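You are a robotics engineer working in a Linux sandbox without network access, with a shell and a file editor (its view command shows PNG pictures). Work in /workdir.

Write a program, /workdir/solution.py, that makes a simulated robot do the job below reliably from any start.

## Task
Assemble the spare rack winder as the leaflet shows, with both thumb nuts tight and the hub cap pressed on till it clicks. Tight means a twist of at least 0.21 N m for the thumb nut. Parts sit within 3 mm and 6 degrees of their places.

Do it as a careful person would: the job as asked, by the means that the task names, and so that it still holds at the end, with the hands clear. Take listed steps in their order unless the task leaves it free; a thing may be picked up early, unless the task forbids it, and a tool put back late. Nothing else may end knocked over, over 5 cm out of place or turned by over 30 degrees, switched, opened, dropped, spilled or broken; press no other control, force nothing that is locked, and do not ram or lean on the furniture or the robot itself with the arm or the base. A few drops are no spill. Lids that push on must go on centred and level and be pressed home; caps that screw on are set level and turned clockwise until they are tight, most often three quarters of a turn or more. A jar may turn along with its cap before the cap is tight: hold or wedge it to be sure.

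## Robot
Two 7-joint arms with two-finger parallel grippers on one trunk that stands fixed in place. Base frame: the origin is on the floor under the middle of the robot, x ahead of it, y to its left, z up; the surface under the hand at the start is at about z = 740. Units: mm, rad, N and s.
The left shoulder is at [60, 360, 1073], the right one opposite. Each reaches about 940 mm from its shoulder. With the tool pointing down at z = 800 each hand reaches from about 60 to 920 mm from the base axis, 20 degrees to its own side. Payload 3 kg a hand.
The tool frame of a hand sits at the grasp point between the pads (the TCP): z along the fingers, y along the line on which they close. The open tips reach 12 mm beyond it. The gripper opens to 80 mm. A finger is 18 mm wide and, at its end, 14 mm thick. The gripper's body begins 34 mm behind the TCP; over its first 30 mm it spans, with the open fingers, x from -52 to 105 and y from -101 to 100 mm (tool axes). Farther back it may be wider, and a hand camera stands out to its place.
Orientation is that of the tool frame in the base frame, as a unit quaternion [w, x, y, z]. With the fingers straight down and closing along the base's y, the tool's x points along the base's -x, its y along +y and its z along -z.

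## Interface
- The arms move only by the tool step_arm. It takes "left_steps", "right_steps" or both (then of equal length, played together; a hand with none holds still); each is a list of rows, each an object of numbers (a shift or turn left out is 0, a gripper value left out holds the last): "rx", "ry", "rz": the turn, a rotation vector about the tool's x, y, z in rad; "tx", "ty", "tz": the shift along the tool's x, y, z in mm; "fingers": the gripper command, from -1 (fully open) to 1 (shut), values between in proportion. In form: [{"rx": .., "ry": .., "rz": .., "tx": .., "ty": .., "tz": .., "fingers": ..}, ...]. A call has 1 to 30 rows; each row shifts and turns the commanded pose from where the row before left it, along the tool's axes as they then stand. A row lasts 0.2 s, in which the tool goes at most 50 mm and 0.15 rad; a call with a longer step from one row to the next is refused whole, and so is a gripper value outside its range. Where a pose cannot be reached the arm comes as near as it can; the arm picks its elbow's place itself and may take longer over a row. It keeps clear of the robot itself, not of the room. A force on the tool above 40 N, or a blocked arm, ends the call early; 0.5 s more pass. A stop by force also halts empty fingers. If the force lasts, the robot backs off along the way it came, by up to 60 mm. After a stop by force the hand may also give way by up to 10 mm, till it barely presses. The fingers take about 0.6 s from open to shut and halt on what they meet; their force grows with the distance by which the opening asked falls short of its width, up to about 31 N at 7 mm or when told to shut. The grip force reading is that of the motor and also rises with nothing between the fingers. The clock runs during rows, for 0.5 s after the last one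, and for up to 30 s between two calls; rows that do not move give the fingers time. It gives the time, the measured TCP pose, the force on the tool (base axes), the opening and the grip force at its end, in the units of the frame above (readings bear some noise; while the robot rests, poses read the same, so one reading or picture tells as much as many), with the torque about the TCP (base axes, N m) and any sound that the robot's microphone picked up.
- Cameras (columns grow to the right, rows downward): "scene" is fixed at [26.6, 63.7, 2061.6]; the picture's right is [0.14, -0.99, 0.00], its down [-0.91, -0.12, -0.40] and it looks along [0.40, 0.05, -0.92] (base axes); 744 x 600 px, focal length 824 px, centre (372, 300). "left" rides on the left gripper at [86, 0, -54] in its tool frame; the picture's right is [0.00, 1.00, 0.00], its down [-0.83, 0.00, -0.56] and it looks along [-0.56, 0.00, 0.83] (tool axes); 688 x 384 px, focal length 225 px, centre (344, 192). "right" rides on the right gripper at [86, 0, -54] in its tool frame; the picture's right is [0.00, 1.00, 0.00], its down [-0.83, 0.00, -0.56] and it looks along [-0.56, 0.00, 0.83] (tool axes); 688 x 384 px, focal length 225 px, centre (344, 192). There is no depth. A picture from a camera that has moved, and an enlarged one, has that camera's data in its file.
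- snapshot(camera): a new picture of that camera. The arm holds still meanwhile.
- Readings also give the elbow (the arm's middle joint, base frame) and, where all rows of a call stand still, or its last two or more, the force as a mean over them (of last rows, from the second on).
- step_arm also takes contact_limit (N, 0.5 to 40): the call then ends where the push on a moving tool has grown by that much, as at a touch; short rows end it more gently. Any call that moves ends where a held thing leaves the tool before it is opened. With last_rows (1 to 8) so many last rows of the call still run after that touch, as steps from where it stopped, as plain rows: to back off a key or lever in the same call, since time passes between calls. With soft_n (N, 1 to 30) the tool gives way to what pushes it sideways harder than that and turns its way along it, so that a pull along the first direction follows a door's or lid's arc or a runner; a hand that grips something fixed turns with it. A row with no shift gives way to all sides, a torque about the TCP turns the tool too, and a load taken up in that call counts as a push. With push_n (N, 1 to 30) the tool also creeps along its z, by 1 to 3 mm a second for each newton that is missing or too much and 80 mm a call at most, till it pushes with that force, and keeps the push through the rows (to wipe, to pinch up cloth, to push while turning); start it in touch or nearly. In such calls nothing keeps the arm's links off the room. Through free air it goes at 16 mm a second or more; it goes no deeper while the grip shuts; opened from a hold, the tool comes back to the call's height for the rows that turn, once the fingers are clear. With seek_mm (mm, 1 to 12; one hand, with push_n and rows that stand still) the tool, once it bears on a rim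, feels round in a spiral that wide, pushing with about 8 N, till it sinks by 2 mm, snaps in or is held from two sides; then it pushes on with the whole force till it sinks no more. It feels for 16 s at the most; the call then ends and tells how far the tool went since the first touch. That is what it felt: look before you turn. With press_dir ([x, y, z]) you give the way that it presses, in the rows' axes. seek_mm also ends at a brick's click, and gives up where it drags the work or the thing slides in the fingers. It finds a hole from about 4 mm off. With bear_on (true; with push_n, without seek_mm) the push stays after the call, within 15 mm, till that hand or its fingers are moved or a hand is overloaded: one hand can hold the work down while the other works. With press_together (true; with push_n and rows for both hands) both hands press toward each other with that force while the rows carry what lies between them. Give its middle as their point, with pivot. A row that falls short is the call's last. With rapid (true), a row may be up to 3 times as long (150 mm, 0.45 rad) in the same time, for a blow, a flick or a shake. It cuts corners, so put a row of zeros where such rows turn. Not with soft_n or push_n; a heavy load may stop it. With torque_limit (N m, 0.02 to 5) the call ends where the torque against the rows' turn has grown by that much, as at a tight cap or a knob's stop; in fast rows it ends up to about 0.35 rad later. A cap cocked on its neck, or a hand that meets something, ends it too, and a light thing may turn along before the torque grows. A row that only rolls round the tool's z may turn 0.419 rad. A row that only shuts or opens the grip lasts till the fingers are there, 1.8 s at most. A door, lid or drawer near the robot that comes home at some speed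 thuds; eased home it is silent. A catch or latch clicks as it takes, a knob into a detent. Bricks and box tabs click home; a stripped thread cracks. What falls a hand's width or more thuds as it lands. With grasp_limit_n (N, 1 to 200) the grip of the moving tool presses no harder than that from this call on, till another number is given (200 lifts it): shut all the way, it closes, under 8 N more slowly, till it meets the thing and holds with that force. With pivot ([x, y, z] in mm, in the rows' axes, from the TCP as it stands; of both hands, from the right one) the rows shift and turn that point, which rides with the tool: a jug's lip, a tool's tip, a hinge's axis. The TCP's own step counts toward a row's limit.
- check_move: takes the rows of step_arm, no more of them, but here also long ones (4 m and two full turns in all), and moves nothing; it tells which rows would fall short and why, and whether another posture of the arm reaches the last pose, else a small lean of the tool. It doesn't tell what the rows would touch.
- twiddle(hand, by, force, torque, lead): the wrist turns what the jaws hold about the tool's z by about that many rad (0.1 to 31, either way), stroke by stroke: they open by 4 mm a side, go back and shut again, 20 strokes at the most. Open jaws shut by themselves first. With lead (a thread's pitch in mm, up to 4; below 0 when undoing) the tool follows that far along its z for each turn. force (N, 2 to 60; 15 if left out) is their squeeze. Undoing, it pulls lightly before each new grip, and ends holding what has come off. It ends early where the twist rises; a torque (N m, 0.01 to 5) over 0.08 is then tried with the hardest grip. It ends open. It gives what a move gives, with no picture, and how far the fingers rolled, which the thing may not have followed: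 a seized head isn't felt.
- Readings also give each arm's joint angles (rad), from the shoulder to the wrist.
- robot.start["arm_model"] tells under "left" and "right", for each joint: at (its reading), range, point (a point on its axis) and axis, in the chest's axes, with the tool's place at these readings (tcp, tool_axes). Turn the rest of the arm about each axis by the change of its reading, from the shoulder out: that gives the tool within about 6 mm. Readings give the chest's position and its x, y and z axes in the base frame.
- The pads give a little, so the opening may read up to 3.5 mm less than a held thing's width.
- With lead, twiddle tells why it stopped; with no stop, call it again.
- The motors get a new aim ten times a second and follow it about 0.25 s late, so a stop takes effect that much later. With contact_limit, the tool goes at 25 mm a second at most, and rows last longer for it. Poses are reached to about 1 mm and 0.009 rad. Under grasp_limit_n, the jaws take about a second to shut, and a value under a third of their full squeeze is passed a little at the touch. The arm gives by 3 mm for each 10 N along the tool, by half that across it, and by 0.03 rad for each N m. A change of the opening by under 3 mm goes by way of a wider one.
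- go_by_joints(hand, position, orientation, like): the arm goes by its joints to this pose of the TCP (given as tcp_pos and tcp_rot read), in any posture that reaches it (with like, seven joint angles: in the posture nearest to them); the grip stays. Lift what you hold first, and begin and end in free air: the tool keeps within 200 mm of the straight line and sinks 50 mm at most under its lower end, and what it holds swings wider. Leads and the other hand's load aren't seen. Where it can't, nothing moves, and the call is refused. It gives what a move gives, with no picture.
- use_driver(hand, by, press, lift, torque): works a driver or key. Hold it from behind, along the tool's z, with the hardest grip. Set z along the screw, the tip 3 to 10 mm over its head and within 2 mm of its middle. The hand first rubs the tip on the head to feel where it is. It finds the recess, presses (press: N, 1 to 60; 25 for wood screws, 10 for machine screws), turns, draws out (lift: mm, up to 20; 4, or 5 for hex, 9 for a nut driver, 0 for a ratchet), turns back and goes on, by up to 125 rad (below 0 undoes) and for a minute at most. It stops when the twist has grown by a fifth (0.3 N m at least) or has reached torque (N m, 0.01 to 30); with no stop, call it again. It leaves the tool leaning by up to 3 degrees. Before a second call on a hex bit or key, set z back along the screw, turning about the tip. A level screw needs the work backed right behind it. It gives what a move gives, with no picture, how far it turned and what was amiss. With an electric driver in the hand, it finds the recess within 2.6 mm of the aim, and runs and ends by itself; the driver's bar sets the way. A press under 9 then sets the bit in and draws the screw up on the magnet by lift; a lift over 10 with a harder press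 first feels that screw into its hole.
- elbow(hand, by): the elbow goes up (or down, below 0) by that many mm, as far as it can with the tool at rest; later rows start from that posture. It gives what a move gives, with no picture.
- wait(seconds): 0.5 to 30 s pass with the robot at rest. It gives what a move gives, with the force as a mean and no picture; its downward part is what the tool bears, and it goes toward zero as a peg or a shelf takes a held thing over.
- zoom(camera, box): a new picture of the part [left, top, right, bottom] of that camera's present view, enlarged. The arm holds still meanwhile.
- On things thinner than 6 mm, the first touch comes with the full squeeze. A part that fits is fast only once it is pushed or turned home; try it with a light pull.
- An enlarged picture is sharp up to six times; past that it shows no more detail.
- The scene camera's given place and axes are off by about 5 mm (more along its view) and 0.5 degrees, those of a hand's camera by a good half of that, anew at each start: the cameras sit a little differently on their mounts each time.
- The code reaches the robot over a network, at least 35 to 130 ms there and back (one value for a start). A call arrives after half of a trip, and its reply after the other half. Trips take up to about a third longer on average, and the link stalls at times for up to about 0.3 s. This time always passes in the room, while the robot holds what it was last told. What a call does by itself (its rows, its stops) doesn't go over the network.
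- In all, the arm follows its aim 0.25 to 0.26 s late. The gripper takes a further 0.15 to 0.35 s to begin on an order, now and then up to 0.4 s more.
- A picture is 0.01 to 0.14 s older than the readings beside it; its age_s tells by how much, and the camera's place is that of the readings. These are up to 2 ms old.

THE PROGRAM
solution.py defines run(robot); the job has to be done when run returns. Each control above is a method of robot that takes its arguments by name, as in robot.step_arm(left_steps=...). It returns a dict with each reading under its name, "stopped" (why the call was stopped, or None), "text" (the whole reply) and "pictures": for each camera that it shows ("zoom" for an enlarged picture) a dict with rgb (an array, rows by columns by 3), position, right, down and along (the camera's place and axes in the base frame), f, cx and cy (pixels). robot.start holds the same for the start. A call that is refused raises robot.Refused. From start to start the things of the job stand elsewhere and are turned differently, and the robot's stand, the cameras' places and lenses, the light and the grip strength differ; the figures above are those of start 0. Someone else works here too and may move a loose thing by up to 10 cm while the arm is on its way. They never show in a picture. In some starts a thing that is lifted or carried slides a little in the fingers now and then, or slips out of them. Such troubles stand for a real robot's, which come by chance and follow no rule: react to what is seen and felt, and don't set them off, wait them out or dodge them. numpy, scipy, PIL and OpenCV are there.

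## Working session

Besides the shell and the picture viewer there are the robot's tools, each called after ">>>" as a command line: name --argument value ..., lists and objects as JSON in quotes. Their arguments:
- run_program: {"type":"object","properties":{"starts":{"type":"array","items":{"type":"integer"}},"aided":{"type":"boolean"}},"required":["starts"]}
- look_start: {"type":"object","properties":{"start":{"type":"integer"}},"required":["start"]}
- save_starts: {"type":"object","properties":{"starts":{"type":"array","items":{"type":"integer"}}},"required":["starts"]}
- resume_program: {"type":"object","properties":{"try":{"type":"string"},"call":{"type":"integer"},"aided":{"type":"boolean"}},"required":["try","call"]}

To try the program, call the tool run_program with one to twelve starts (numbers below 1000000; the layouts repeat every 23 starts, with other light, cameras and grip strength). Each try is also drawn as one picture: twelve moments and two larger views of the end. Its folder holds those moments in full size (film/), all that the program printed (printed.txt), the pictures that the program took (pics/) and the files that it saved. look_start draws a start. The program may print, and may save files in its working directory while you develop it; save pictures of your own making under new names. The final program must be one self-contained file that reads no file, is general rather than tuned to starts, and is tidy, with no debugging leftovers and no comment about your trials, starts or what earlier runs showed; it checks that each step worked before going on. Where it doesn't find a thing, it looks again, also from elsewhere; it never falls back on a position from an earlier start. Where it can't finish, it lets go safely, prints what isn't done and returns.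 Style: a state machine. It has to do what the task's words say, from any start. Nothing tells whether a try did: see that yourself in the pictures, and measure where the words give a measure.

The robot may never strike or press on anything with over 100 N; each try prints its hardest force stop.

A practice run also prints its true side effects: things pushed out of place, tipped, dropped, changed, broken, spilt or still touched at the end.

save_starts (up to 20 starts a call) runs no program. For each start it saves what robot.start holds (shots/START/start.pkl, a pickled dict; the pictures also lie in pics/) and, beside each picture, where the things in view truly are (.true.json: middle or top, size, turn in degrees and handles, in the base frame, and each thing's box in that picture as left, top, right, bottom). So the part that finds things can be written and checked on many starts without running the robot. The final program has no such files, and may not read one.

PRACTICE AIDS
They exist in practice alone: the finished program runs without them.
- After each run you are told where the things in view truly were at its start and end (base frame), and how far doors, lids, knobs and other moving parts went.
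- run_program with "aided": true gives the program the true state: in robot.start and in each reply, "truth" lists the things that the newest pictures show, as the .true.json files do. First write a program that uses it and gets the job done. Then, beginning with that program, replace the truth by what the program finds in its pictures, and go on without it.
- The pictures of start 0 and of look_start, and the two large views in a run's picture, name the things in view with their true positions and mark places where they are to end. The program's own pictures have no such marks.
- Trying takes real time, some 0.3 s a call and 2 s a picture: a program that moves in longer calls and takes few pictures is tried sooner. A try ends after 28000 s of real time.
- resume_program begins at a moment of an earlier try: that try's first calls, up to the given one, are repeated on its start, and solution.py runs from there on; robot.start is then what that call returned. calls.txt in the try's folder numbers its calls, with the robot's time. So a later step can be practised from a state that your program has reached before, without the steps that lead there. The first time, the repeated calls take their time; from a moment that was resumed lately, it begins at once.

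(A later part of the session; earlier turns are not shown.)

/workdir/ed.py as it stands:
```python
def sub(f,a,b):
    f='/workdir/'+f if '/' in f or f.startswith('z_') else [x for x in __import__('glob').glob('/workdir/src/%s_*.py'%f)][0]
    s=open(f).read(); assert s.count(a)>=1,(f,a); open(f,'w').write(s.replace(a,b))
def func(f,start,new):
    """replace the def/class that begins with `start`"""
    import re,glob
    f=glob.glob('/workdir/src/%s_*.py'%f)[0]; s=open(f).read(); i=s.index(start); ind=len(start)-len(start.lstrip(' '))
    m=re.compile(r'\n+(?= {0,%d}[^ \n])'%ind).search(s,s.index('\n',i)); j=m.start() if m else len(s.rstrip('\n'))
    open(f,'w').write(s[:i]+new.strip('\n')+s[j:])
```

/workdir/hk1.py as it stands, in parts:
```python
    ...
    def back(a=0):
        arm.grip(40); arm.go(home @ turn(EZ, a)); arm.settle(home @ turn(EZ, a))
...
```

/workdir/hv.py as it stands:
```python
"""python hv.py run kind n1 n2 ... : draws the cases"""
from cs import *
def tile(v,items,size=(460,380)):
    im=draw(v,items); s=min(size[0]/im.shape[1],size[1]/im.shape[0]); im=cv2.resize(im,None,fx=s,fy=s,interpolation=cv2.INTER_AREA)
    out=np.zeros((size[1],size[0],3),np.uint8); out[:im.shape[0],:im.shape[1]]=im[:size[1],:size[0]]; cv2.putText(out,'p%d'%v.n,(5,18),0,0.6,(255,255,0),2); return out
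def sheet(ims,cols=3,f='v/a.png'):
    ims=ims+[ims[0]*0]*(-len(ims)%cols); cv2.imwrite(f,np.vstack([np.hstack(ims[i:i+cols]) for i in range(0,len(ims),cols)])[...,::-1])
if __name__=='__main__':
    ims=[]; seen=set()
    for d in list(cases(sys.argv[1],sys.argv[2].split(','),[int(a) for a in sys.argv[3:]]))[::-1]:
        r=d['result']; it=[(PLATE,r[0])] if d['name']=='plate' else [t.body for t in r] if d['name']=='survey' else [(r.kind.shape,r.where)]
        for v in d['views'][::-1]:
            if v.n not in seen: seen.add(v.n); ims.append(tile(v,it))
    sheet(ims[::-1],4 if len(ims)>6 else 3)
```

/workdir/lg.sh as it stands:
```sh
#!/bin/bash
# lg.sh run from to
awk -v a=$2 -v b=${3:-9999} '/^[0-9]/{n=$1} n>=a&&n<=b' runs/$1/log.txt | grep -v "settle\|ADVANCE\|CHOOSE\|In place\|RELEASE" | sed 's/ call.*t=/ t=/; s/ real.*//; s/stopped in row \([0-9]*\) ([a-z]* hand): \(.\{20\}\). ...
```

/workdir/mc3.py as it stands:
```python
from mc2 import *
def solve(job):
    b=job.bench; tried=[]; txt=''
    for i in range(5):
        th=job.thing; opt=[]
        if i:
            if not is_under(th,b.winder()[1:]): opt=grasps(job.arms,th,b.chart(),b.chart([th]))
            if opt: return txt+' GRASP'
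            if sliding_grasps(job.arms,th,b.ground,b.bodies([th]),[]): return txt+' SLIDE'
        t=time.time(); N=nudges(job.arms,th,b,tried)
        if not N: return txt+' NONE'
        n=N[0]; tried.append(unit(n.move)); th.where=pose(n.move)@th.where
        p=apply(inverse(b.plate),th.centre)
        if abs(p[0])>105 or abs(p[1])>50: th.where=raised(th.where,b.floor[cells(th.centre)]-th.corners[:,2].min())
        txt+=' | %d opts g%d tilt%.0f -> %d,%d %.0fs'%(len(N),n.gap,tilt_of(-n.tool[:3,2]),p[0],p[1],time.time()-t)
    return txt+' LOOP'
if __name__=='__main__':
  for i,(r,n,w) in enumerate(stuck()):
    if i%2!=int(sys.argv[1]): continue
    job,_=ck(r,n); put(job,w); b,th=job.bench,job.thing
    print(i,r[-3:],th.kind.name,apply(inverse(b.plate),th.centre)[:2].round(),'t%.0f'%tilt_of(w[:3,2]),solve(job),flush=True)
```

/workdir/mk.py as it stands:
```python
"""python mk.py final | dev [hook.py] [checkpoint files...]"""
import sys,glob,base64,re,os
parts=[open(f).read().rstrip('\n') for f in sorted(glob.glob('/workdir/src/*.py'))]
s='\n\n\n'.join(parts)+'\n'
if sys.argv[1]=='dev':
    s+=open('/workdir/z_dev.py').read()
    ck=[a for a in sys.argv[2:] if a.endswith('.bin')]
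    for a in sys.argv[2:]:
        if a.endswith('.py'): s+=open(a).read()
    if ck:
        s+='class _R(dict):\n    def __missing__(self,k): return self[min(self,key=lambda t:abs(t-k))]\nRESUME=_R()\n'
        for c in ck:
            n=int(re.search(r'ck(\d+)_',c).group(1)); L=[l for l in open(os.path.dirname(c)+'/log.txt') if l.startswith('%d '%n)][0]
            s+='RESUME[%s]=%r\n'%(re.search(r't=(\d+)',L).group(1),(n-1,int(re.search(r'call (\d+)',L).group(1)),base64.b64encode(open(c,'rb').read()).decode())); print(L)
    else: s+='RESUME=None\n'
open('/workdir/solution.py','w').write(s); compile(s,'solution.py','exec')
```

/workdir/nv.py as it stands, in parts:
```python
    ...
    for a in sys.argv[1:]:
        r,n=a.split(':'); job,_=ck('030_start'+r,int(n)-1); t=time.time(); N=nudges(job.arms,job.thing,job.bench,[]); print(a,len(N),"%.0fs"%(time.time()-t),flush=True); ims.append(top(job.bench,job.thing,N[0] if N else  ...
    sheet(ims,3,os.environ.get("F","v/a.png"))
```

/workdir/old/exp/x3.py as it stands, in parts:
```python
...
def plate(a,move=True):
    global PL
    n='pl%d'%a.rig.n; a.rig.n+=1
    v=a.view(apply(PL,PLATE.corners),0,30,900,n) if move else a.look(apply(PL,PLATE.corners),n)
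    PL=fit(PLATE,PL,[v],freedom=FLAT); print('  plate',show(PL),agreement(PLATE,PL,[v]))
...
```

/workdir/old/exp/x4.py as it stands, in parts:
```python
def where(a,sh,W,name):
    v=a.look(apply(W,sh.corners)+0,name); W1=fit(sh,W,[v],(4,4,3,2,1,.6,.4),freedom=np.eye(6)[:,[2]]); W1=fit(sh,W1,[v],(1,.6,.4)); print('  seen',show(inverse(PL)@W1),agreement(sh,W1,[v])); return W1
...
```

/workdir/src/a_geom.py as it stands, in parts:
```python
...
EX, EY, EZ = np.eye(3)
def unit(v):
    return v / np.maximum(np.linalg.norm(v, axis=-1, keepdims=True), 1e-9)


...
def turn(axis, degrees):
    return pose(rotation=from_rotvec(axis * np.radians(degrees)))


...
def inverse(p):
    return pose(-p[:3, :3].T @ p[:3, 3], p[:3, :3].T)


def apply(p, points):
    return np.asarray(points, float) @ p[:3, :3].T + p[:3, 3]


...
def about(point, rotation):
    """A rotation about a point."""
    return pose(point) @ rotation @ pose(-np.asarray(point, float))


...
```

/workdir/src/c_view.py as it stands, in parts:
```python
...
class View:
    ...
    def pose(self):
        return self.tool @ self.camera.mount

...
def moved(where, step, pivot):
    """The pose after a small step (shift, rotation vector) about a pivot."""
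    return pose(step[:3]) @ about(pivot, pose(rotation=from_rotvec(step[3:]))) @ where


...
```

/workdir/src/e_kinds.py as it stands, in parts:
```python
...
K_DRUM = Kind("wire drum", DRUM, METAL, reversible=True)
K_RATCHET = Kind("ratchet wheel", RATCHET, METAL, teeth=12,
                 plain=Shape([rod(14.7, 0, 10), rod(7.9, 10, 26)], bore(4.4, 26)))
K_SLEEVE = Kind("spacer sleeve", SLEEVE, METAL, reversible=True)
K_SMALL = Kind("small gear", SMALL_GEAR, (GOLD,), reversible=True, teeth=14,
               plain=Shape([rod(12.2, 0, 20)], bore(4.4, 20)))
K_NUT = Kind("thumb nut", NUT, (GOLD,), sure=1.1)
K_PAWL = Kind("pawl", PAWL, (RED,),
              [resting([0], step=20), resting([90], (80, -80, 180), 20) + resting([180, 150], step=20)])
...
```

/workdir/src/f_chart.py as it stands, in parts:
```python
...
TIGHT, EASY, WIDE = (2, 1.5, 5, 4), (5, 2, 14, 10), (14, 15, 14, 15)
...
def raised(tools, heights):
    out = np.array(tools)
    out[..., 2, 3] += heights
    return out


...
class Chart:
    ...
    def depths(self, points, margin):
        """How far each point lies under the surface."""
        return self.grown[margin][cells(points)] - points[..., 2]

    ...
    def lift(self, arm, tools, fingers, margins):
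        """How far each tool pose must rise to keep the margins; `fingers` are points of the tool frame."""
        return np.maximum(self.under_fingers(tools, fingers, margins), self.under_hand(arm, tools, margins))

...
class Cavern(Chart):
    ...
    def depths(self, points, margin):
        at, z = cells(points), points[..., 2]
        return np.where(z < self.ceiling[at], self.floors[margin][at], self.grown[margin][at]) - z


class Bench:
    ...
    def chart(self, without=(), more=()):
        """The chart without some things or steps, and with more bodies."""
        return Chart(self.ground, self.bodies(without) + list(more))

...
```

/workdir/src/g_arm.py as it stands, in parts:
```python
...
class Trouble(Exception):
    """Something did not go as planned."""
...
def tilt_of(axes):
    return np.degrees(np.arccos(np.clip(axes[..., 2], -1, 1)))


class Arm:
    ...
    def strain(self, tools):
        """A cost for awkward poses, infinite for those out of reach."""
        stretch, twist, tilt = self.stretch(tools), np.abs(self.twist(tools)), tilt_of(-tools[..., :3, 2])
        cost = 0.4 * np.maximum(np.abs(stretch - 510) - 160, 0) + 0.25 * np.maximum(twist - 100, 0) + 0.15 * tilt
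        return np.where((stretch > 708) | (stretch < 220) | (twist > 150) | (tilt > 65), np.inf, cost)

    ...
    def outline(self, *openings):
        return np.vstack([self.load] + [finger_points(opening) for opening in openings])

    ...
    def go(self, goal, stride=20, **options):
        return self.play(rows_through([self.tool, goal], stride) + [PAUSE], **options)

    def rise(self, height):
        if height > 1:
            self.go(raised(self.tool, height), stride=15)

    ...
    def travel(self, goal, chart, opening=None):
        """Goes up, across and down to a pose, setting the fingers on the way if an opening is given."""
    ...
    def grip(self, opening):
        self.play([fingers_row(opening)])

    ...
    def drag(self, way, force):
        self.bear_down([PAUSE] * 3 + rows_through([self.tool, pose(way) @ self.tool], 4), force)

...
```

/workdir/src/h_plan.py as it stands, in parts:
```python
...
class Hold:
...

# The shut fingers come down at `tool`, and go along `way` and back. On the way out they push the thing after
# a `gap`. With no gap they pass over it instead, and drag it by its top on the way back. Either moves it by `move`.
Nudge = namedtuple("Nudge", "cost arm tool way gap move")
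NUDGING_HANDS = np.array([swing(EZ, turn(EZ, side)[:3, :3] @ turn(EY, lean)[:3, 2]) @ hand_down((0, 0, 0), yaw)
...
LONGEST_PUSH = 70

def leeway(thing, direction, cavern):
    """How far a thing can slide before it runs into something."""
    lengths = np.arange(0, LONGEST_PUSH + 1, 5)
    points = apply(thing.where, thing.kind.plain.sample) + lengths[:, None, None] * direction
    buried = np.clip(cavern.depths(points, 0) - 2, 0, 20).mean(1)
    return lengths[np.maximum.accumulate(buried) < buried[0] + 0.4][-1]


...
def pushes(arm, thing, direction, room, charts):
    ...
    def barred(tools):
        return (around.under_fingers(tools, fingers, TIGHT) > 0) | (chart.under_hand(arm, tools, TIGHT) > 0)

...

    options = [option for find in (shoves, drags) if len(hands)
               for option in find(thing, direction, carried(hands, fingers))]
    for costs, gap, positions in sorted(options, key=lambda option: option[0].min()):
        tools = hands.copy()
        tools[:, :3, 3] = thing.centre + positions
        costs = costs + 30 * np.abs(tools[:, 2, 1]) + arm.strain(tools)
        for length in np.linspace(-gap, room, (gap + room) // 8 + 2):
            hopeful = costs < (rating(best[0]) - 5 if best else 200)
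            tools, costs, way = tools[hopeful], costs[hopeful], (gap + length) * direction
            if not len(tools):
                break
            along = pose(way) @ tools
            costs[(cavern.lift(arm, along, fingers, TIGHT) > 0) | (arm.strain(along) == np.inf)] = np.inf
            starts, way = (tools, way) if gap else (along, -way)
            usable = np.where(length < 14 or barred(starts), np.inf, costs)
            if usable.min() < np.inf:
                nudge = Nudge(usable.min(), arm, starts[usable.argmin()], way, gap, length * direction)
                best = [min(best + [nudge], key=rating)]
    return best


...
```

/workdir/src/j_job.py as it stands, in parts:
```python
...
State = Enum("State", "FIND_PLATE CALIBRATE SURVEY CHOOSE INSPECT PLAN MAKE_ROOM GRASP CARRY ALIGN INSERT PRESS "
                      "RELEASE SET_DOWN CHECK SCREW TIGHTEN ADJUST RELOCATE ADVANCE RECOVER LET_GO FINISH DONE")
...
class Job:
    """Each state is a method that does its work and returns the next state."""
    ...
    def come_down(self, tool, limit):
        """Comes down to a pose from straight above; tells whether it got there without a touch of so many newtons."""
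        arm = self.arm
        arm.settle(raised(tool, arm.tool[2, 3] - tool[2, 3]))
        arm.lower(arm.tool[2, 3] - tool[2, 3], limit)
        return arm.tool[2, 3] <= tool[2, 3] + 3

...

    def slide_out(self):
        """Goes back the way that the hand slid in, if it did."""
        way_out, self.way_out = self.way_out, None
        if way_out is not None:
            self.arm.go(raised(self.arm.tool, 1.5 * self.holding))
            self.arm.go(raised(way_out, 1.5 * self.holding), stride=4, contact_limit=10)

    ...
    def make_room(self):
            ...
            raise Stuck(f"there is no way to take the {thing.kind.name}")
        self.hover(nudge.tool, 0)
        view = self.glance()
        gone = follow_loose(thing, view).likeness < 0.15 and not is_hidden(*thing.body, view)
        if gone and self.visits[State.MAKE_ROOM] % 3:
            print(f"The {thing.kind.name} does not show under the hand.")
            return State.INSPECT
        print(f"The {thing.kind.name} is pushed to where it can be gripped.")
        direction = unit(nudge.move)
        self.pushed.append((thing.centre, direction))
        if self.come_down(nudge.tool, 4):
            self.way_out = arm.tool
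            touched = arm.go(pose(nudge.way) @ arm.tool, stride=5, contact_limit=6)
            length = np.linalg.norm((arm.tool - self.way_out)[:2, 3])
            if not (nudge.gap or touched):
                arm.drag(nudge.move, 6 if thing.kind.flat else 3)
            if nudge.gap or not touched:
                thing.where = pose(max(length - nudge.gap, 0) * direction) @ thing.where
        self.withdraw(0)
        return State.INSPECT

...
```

View /workdir/v/a.png

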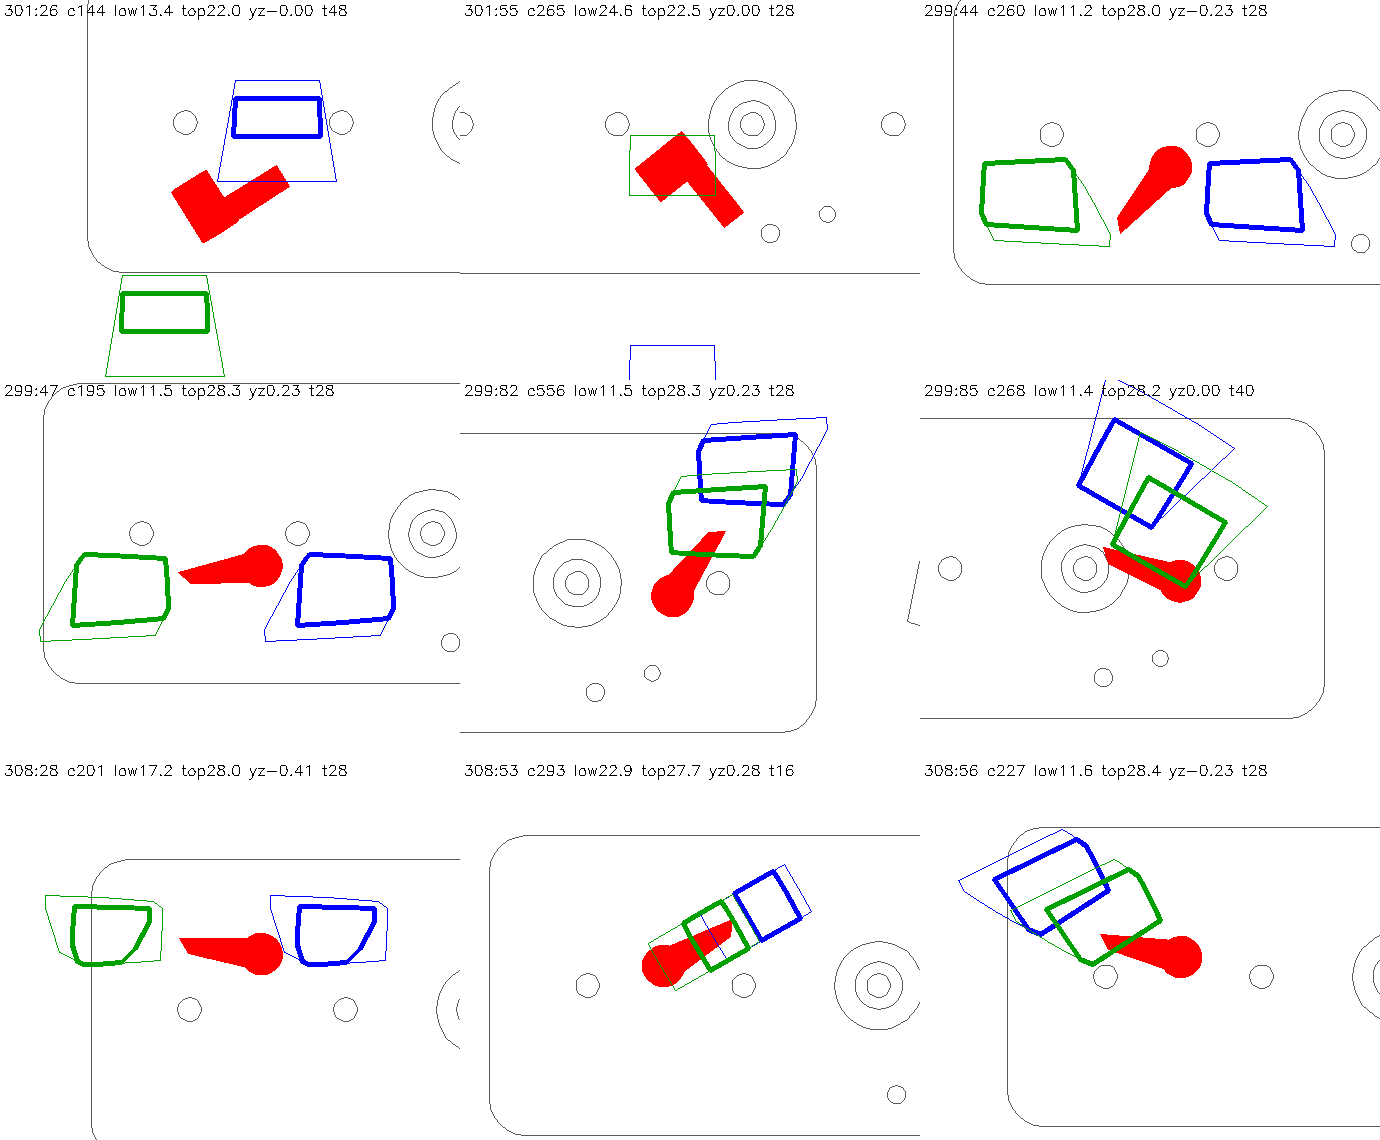

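View /workdir/v/b.png

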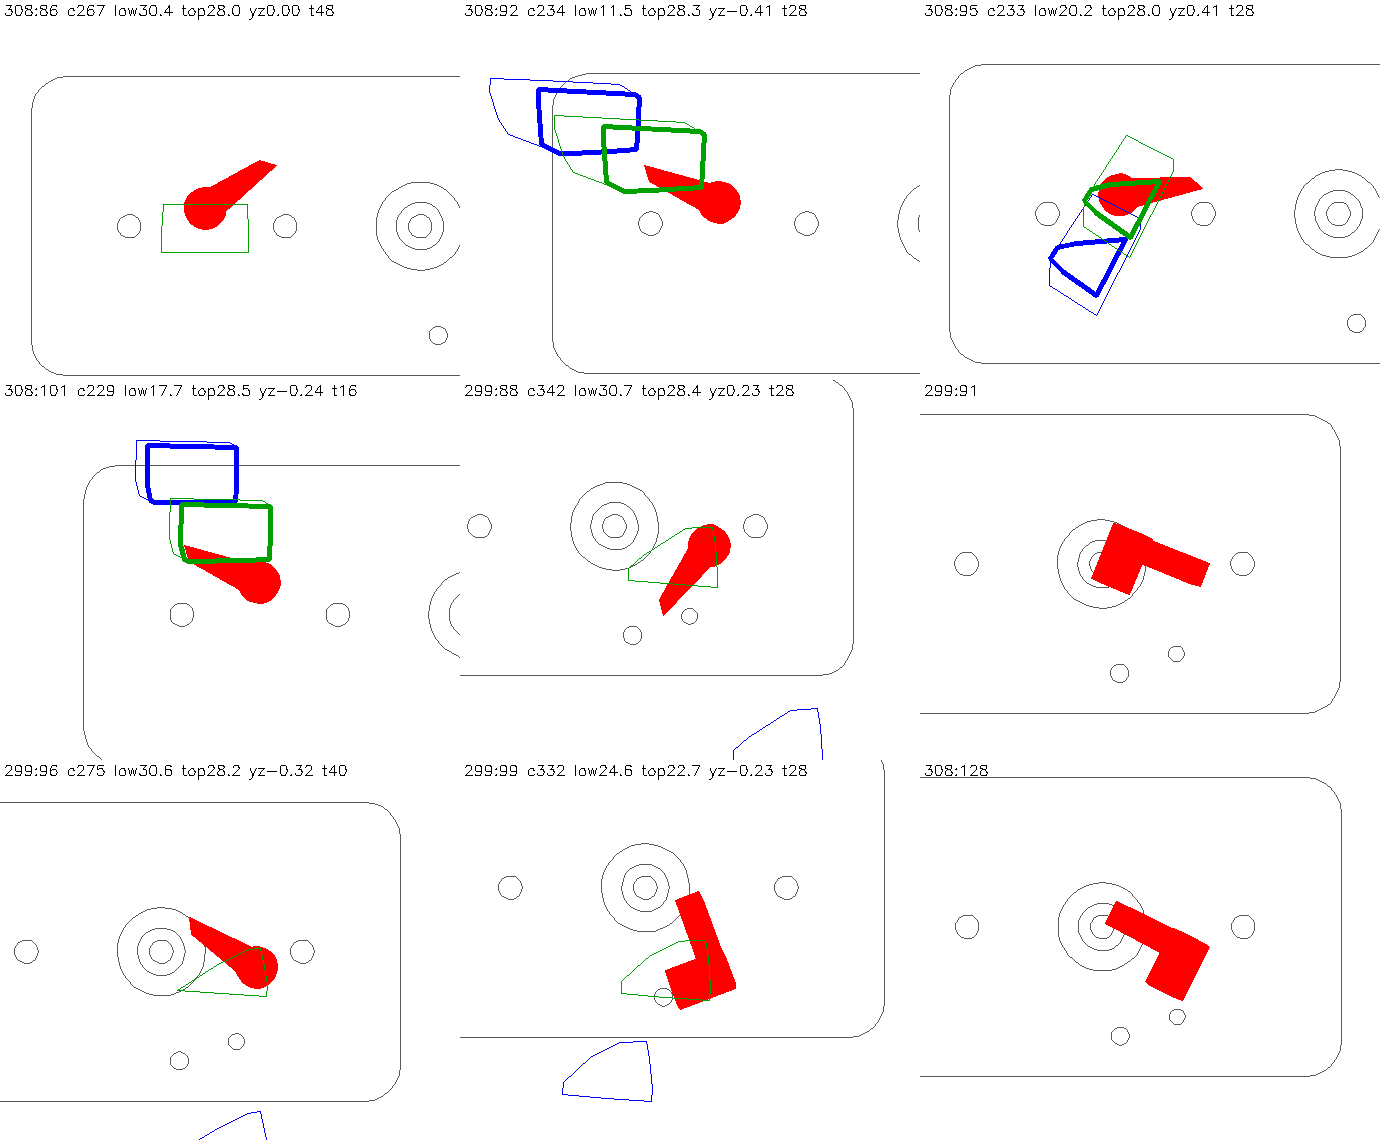

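```bash
cd /workdir && export OMP_NUM_THREADS=1 && cat > e33.py <<'EOF'
from ed import *
func('h','def leeway(','''def leeway(thing, direction, cavern):
    """How far a thing can slide before it runs into something that it would not glance off."""
    lengths, swerves = np.arange(0, LONGEST_PUSH + 1, 5), np.outer((-4, 0, 4), np.cross(EZ, direction))
    points = apply(thing.where, thing.kind.plain.sample) + swerves[:, None] + lengths[:, None, None, None] * direction
    buried = np.clip(cavern.depths(points, 0) - 2, 0, 20).mean(2).min(1)
    return lengths[np.maximum.accumulate(buried) < buried[0] + 0.4][-1]
''')
sub('h','if best else 200)','if best else 250)')
EOF
python e33.py
cat > hook_r.py <<'EOF'
D.rng = None; D.cap = 2500; D.dropped = {}
_align = Job.align
def _drop_align(job):
    arm, step, bench = job.arm, job.step, job.bench
    if D.rng is None:
        D.rng = np.random.default_rng(int(abs(arm.link.robot.start["left_tcp_pos"][0] * 10 + arm.link.robot.start["right_tcp_pos"][1] * 1000)) + 1)
        D.most = [{K_PAWL: 3, K_SMALL: 1}, {K_RATCHET: 1, K_PAWL: 2, K_DRUM: 1, K_SMALL: 1}, {K_PAWL: 1, K_SMALL: 2, K_SLEEVE: 1, K_NUT: 1}][D.rng.integers(3)]
    if D.dropped.get(step, 0) >= D.most.get(step.kind, 0): return _align(job)
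    D.dropped[step] = D.dropped.get(step, 0) + 1
    xy = D.rng.uniform((-85, -38), (85, 30))
    centre = apply(arm.tool @ job.grip.held, step.kind.shape.centre); chart = bench.chart()
    goal = apply(bench.plate, np.r_[xy, 25])
    tools = [pose(goal - centre) @ about(centre, turn(EY, a)) @ arm.tool for a in ((-25, 0) if step.kind in (K_PAWL, K_SLEEVE, K_SMALL) else (0,))]
    tool = next((t for t in tools if arm.strain(t) < np.inf), tools[-1])
    tool = raised(tool, max(0, chart.lift(arm, tool, arm.outline(arm.opening + 9), TIGHT) + 2))
    arm.travel(tool, chart)
    arm.grip(arm.opening + 9)
    log("    TESTDROP", step.kind.name, "at", apply(inverse(bench.plate) @ arm.tool @ job.grip.held, step.kind.shape.centre))
    arm.rise(40); arm.grip(0)
    raise Trouble("test drop")
Job.align = _drop_align
_nudges = nudges
def nudges(arms, thing, bench, tried):
    t = time.time(); N = _nudges(arms, thing, bench, tried)
    log("    NUDGE", thing.kind.name, "%.0fs" % (time.time() - t), len(N), *(["c%.0f" % N[0].cost, "gap", N[0].gap, "lean %.0f" % tilt_of(-N[0].tool[:3, 2]), "to", apply(inverse(bench.plate), thing.centre + N[0].move)] if N else []))
    return N
def hook(job, state):
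    if state is State.PLAN: log("    LIES", job.thing.kind.name, "tilt %.0f" % tilt_of(job.thing.where[:3, 2]), "at", apply(inverse(job.bench.plate), job.thing.centre), "plate", job.bench.plate[:2, 3])
D.hook = hook
_print = print
def print(*a):
    if any(k in str(a[0]) for k in ("test drop", "slipped out", "left the tool", "is pushed", "not where")): log("  >>", *a)
    else: _print(*a)
EOF
(F=v/a.png python nv.py 299:82 308:53 308:56 &  F=v/b.png python nv.py 308:92 308:101 301:55; wait); sed -i 's/tried.append(unit(n.move))/tried.append((th.centre,unit(n.move)))/' mc3.py; python - <<'EOF'
import cv2,numpy as np
cv2.imwrite('/workdir/v/a.png',np.vstack([cv2.imread('/workdir/v/a.png'),cv2.imread('/workdir/v/b.png')]))
EOF
grep -l "is pushed" runs/02[268]_*/log.txt | while read f; do echo $f $(grep -B6 "is pushed" $f | grep MAKE_ROOM | cut -d' ' -f1,3 | tr '\n' ' '); done
```

```text
308:92 5 18s
299:82 4 21s
308:101 9 16s
301:55 12 17s
308:53 12 32s
308:56 10 16s
runs/022_start128/log.txt 95 [small
runs/026_start237/log.txt 17 [pawl 74 [large
runs/026_start242/log.txt 52 [large
runs/028_start306/log.txt 17 [pawl 20 [pawl 89 [large
```

View /workdir/v/a.png

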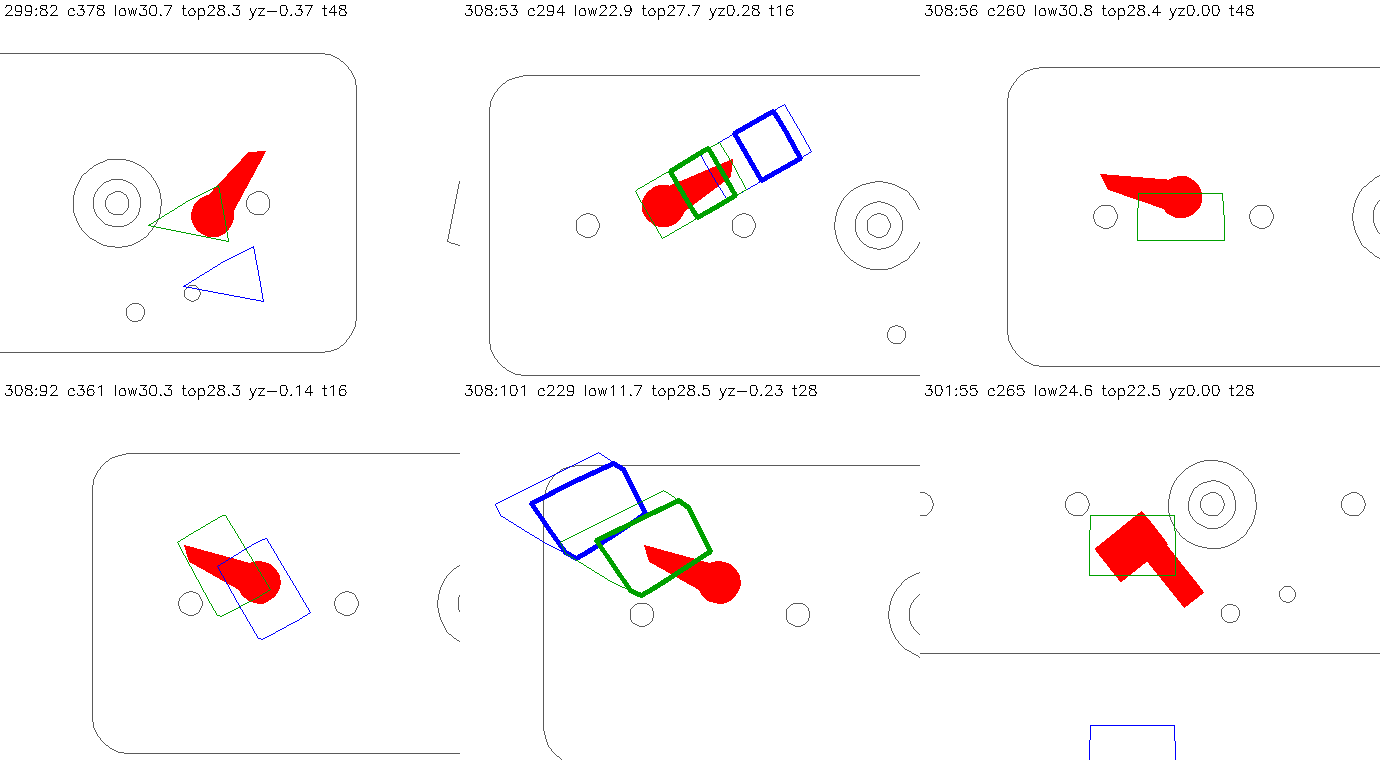

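```bash
cd /workdir && export OMP_NUM_THREADS=1 && W=170 ./lg.sh 028_start306 15 25; W=170 ./lg.sh 028_start306 87 92;  W=170 ./lg.sh 026_start242 50 55; W=170 ./lg.sh 026_start237 15 20; sed -i "s/ck('030_start'+r,/ck(r if '_' in r else '030_start'+r,/" nv.py; (F=v/a.png python nv.py 028_start306:17 028_start306:20 028_start306:89 &  F=v/b.png python nv.py 026_start242:52 026_start237:17 026_start237:74; wait); python - <<'EOF'
import cv2,numpy as np
cv2.imwrite('/workdir/v/a.png',np.vstack([cv2.imread('/workdir/v/a.png'),cv2.imread('/workdir/v/b.png')]))
EOF
```

```text
15 INSPECT [pawl on the pin] t=136
 examine p77 pawl [839.4 190.9 746.1] t88 y176.5 off 1.8 L1.26
16 PLAN [pawl on the pin] t=142
17 MAKE_ROOM [pawl on the pin] t=142
 loose p80 [0.2 0.3] L1.22
 >> The pawl is pushed to where it can be gripped.
 stop: r6 the force on the too [843.9 190.8 765.8] [ 0.8 0.2 -0.4]
18 INSPECT [pawl on the pin] t=157
 examine p88 pawl [825.1 186.2 746.9] t90 y178.3 off 2.6 L1.24
19 PLAN [pawl on the pin] t=163
20 MAKE_ROOM [pawl on the pin] t=163
 loose p91 [-0.4 0.1] L1.18
 >> The pawl is pushed to where it can be gripped.
21 INSPECT [pawl on the pin] t=184
 examine p102 pawl [795.7 195.1 747. ] t90 y-167.5 off 7.6 L1.24
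22 PLAN [pawl on the pin] t=189
23 MAKE_ROOM [pawl on the pin] t=189
 >> The wire drum is moved to a free spot first.
25 INSPECT [wire drum to a free spot] t=189
 examine p106 wire drum [749.7 252.2 749.4] t[-0.3 -0.2] y-1.4 off 0.4 L0.96
87 INSPECT [large gear on the axle] t=503
 examine p301 large gear [918.2 381.4 739.9] t[0.2 0. ] y8.0 off 0.5 L0.97
88 PLAN [large gear on the axle] t=511
89 MAKE_ROOM [large gear on the axle] t=511
 loose p304 [-0.5 -0.2] L0.94
 >> The large gear is pushed to where it can be gripped.
90 INSPECT [large gear on the axle] t=536
 examine p314 large gear [888. 329.4 739.9] t[0. 0.] y7.8 off 1.4 L0.90
91 PLAN [large gear on the axle] t=542
 grasp left c37 lean-18 op40 h0 [886. 330. 764.] tilt18 tw35 st690 
92 GRASP [large gear on the axle] t=542
 loose p317 [-0.3 -0. ] L0.76
50 INSPECT [large gear on the axle] t=339
 examine p170 large gear [881.7 455.1 745.7] t[ 9.2 -0.1] y8.0 off 1.4 L0.93
51 PLAN [large gear on the axle] t=348
52 MAKE_ROOM [large gear on the axle] t=348
 >> The large gear is pushed to where it can be gripped.
53 INSPECT [large gear on the axle] t=382
 examine p182 large gear [830.8 435.3 776.3] t93 y144.8 off 23.0 L0.35
 examine p184 large gear [843.8 427.4 760.8] t[3.9 0.4] y6.9 off 17.7 L0.28
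 >> The large gear is not where it seemed to be.
54 SURVEY [large gear on the axle] t=400
 found 5s plate [ 813 -140] t1 1.11, cap [ 558 -156] t11 1.15, nut [621 -68] t14 1.23, nut [829 -21] t4 1.19, sleeve [588 118] t1 1.18, sleeve [ 604 -140] t91 1.09, handl
15 INSPECT [pawl on the pin] t=179
 examine p79 pawl [839. 191.9 746.8] t89 y176.9 off 0.7 L1.25
16 PLAN [pawl on the pin] t=188
17 MAKE_ROOM [pawl on the pin] t=188
 >> The pawl is pushed to where it can be gripped.
18 INSPECT [pawl on the pin] t=219
 examine p93 pawl [776.7 141.4 760. ] t94 y-93.5 off 18.1 L0.10
 >> The pawl is not where it seemed to be.
19 SURVEY [pawl on the pin] t=224
 found 18s plate [ 813 -189] t1 1.14, gear [917 381] t3 1.15, drum [750 253] t1 1.28, drum [587 320] t1 1.28, cap [ 759 -203] t6 1.22, nut [775 -70] t0 1.24, nut [674 -77
028_start306:17 10 4s
026_start242:52 12 3s
026_start237:17 10 4s
028_start306:20 11 4s
026_start237:74 10 2s
028_start306:89 12 2s
```

View /workdir/v/a.png

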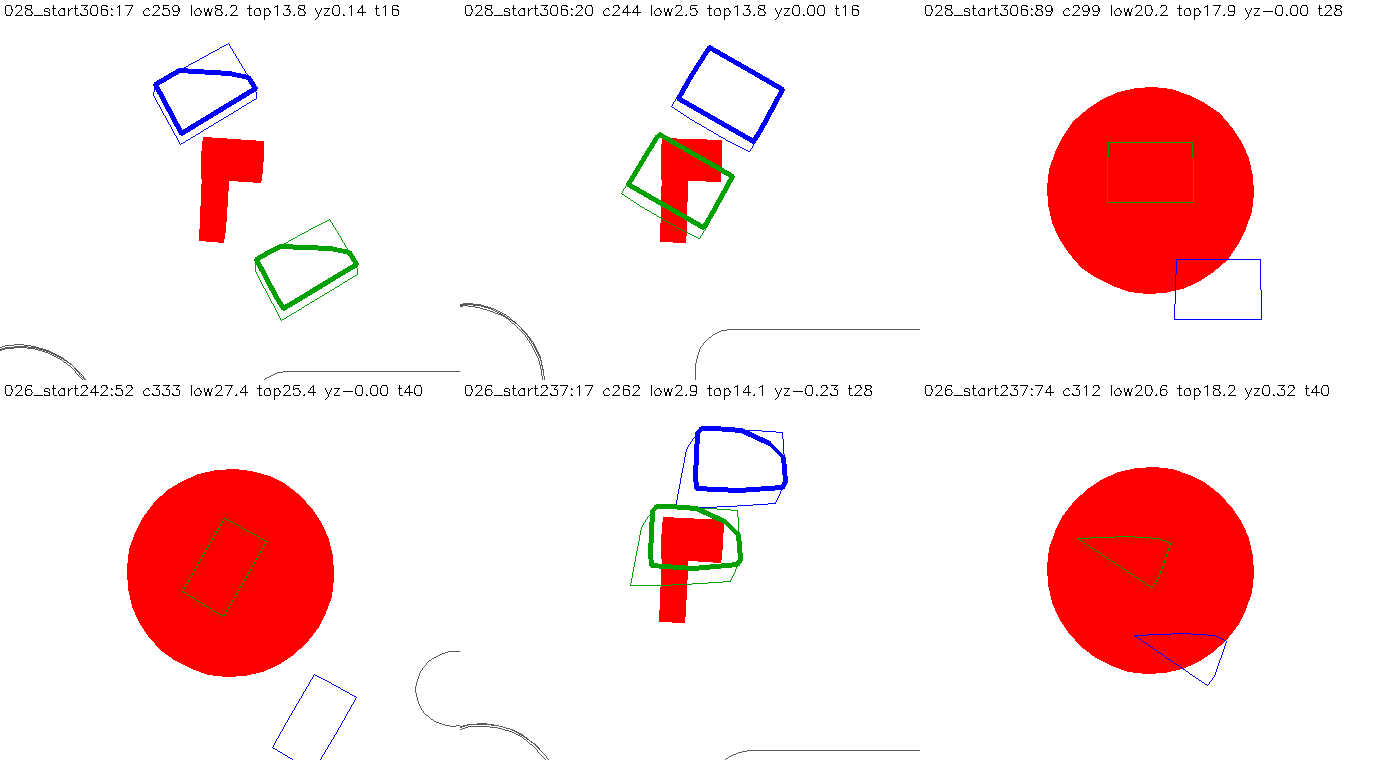

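>>> look_start --start 329

```text
clock: 0.0
left_tcp_pos: [539.5, 238.4, 1029.8]
left_tcp_rot: [0.0, 0.0, 1.0, 0.0]
left_force: [-0.4, 0.7, -0.5]
left_wrist_torque: [-0.04, 0.01, -0.01]
left_opening: 80.3
left_grip_force: 0.0
left_joint angles: [0.133, -0.11, 0.113, 2.309, 0.016, 0.941, 0.237]
left_elbow: [104.9, 346.2, 1395.9]
right_tcp_pos: [563.0, -184.9, 980.8]
right_tcp_rot: [0.0, 0.0, 1.0, 0.0]
right_force: [0.0, 0.4, 0.1]
right_wrist_torque: [0.0, 0.03, 0.02]
right_opening: 80.2
right_grip_force: 0.1
right_joint angles: [0.241, 0.068, 0.094, 2.234, -0.009, 0.84, 0.34]
right_elbow: [157.9, -330.2, 1383.0]
chest position: [-0.1, 0.1, 1072.9]
chest axes: [[1.0, 0.0004, 0.0], [-0.0004, 1.0, 0.0], [0.0, 0.0, 1.0]]
pictures: runs/031_start329/pics/000_scene.png, runs/031_start329/pics/000_right.png, runs/031_start329/pics/000_left.png
```

```bash
cd /workdir && export OMP_NUM_THREADS=1 && cat > e34.py <<'EOF'
from ed import *
sub('h','''            starts, way = (tools, way) if gap else (along, -way)
            usable = np.where(length < 14 or barred(starts), np.inf, costs)
            if usable.min() < np.inf:
                nudge = Nudge(usable.min(), arm, starts[usable.argmin()], way, gap, length * direction)
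                best = [min(best + [nudge], key=rating)]
''','''            usable = np.where(length < 14 or barred(tools if gap else along), np.inf, costs)
            k = usable.argmin()
            if usable[k] < np.inf:
                start, way = (along[k], -way) if barred(tools[k]) else (tools[k], way * (gap > 0))
                best = [min(best + [Nudge(usable[k], arm, start, way, gap, length * direction)], key=rating)]
''')
sub('h','''# The shut fingers come down at `tool`, and go along `way` and back. On the way out they push the thing after
# a `gap`. With no gap they pass over it instead, and drag it by its top on the way back. Either moves it by `move`.
''','''# The shut fingers come down at `tool` and go along `way`, on which they meet the thing after a `gap` and push it.
# With no gap, the way leads over the thing, and they drag it by its top from there. Either moves it by `move`.
''')
sub('j','''        direction = unit(nudge.move)
        self.pushed.append((thing.centre, direction))
        if self.come_down(nudge.tool, 4):
            self.way_out = arm.tool
            touched = arm.go(pose(nudge.way) @ arm.tool, stride=5, contact_limit=6)
            length = np.linalg.norm((arm.tool - self.way_out)[:2, 3])
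            if not (nudge.gap or touched):
                arm.drag(nudge.move, 6 if thing.kind.flat else 3)
            if nudge.gap or not touched:
                thing.where = pose(max(length - nudge.gap, 0) * direction) @ thing.where
''','''        self.pushed.append((thing.centre, unit(nudge.move)))
        if self.come_down(nudge.tool, 4):
            thing.where = pose(self.push_along(nudge)) @ thing.where
''')
sub('j','''    def slide_out(self):''','''    def push_along(self, nudge):
        """Pushes or drags the chosen thing, and tells by how much it should have moved."""
        arm = self.arm
        self.way_out = arm.tool
        touched = nudge.way.any() and arm.go(pose(nudge.way) @ arm.tool, stride=5, contact_limit=6)
        if nudge.gap:
            return max(np.linalg.norm((arm.tool - self.way_out)[:2, 3]) - nudge.gap, 0) * unit(nudge.move)
        if touched:
            return np.zeros(3)
        self.way_out = pose(nudge.move) @ arm.tool
        arm.drag(nudge.move, 6 if self.thing.kind.flat else 3)
        return nudge.move

    def slide_out(self):''')
EOF
python e34.py; (F=v/a.png python nv.py 028_start306:89 301:55 308:92 &  F=v/b.png python nv.py 026_start242:52 026_start237:17 299:82; wait); python mk.py dev hook_r.py; mkdir -p old/src_032; cp src/* old/src_032/
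```

```text
028_start306:89 12 2s
026_start242:52 12 4s
026_start237:17 10 3s
301:55 12 18s
299:82 4 16s
308:92 5 14s
```

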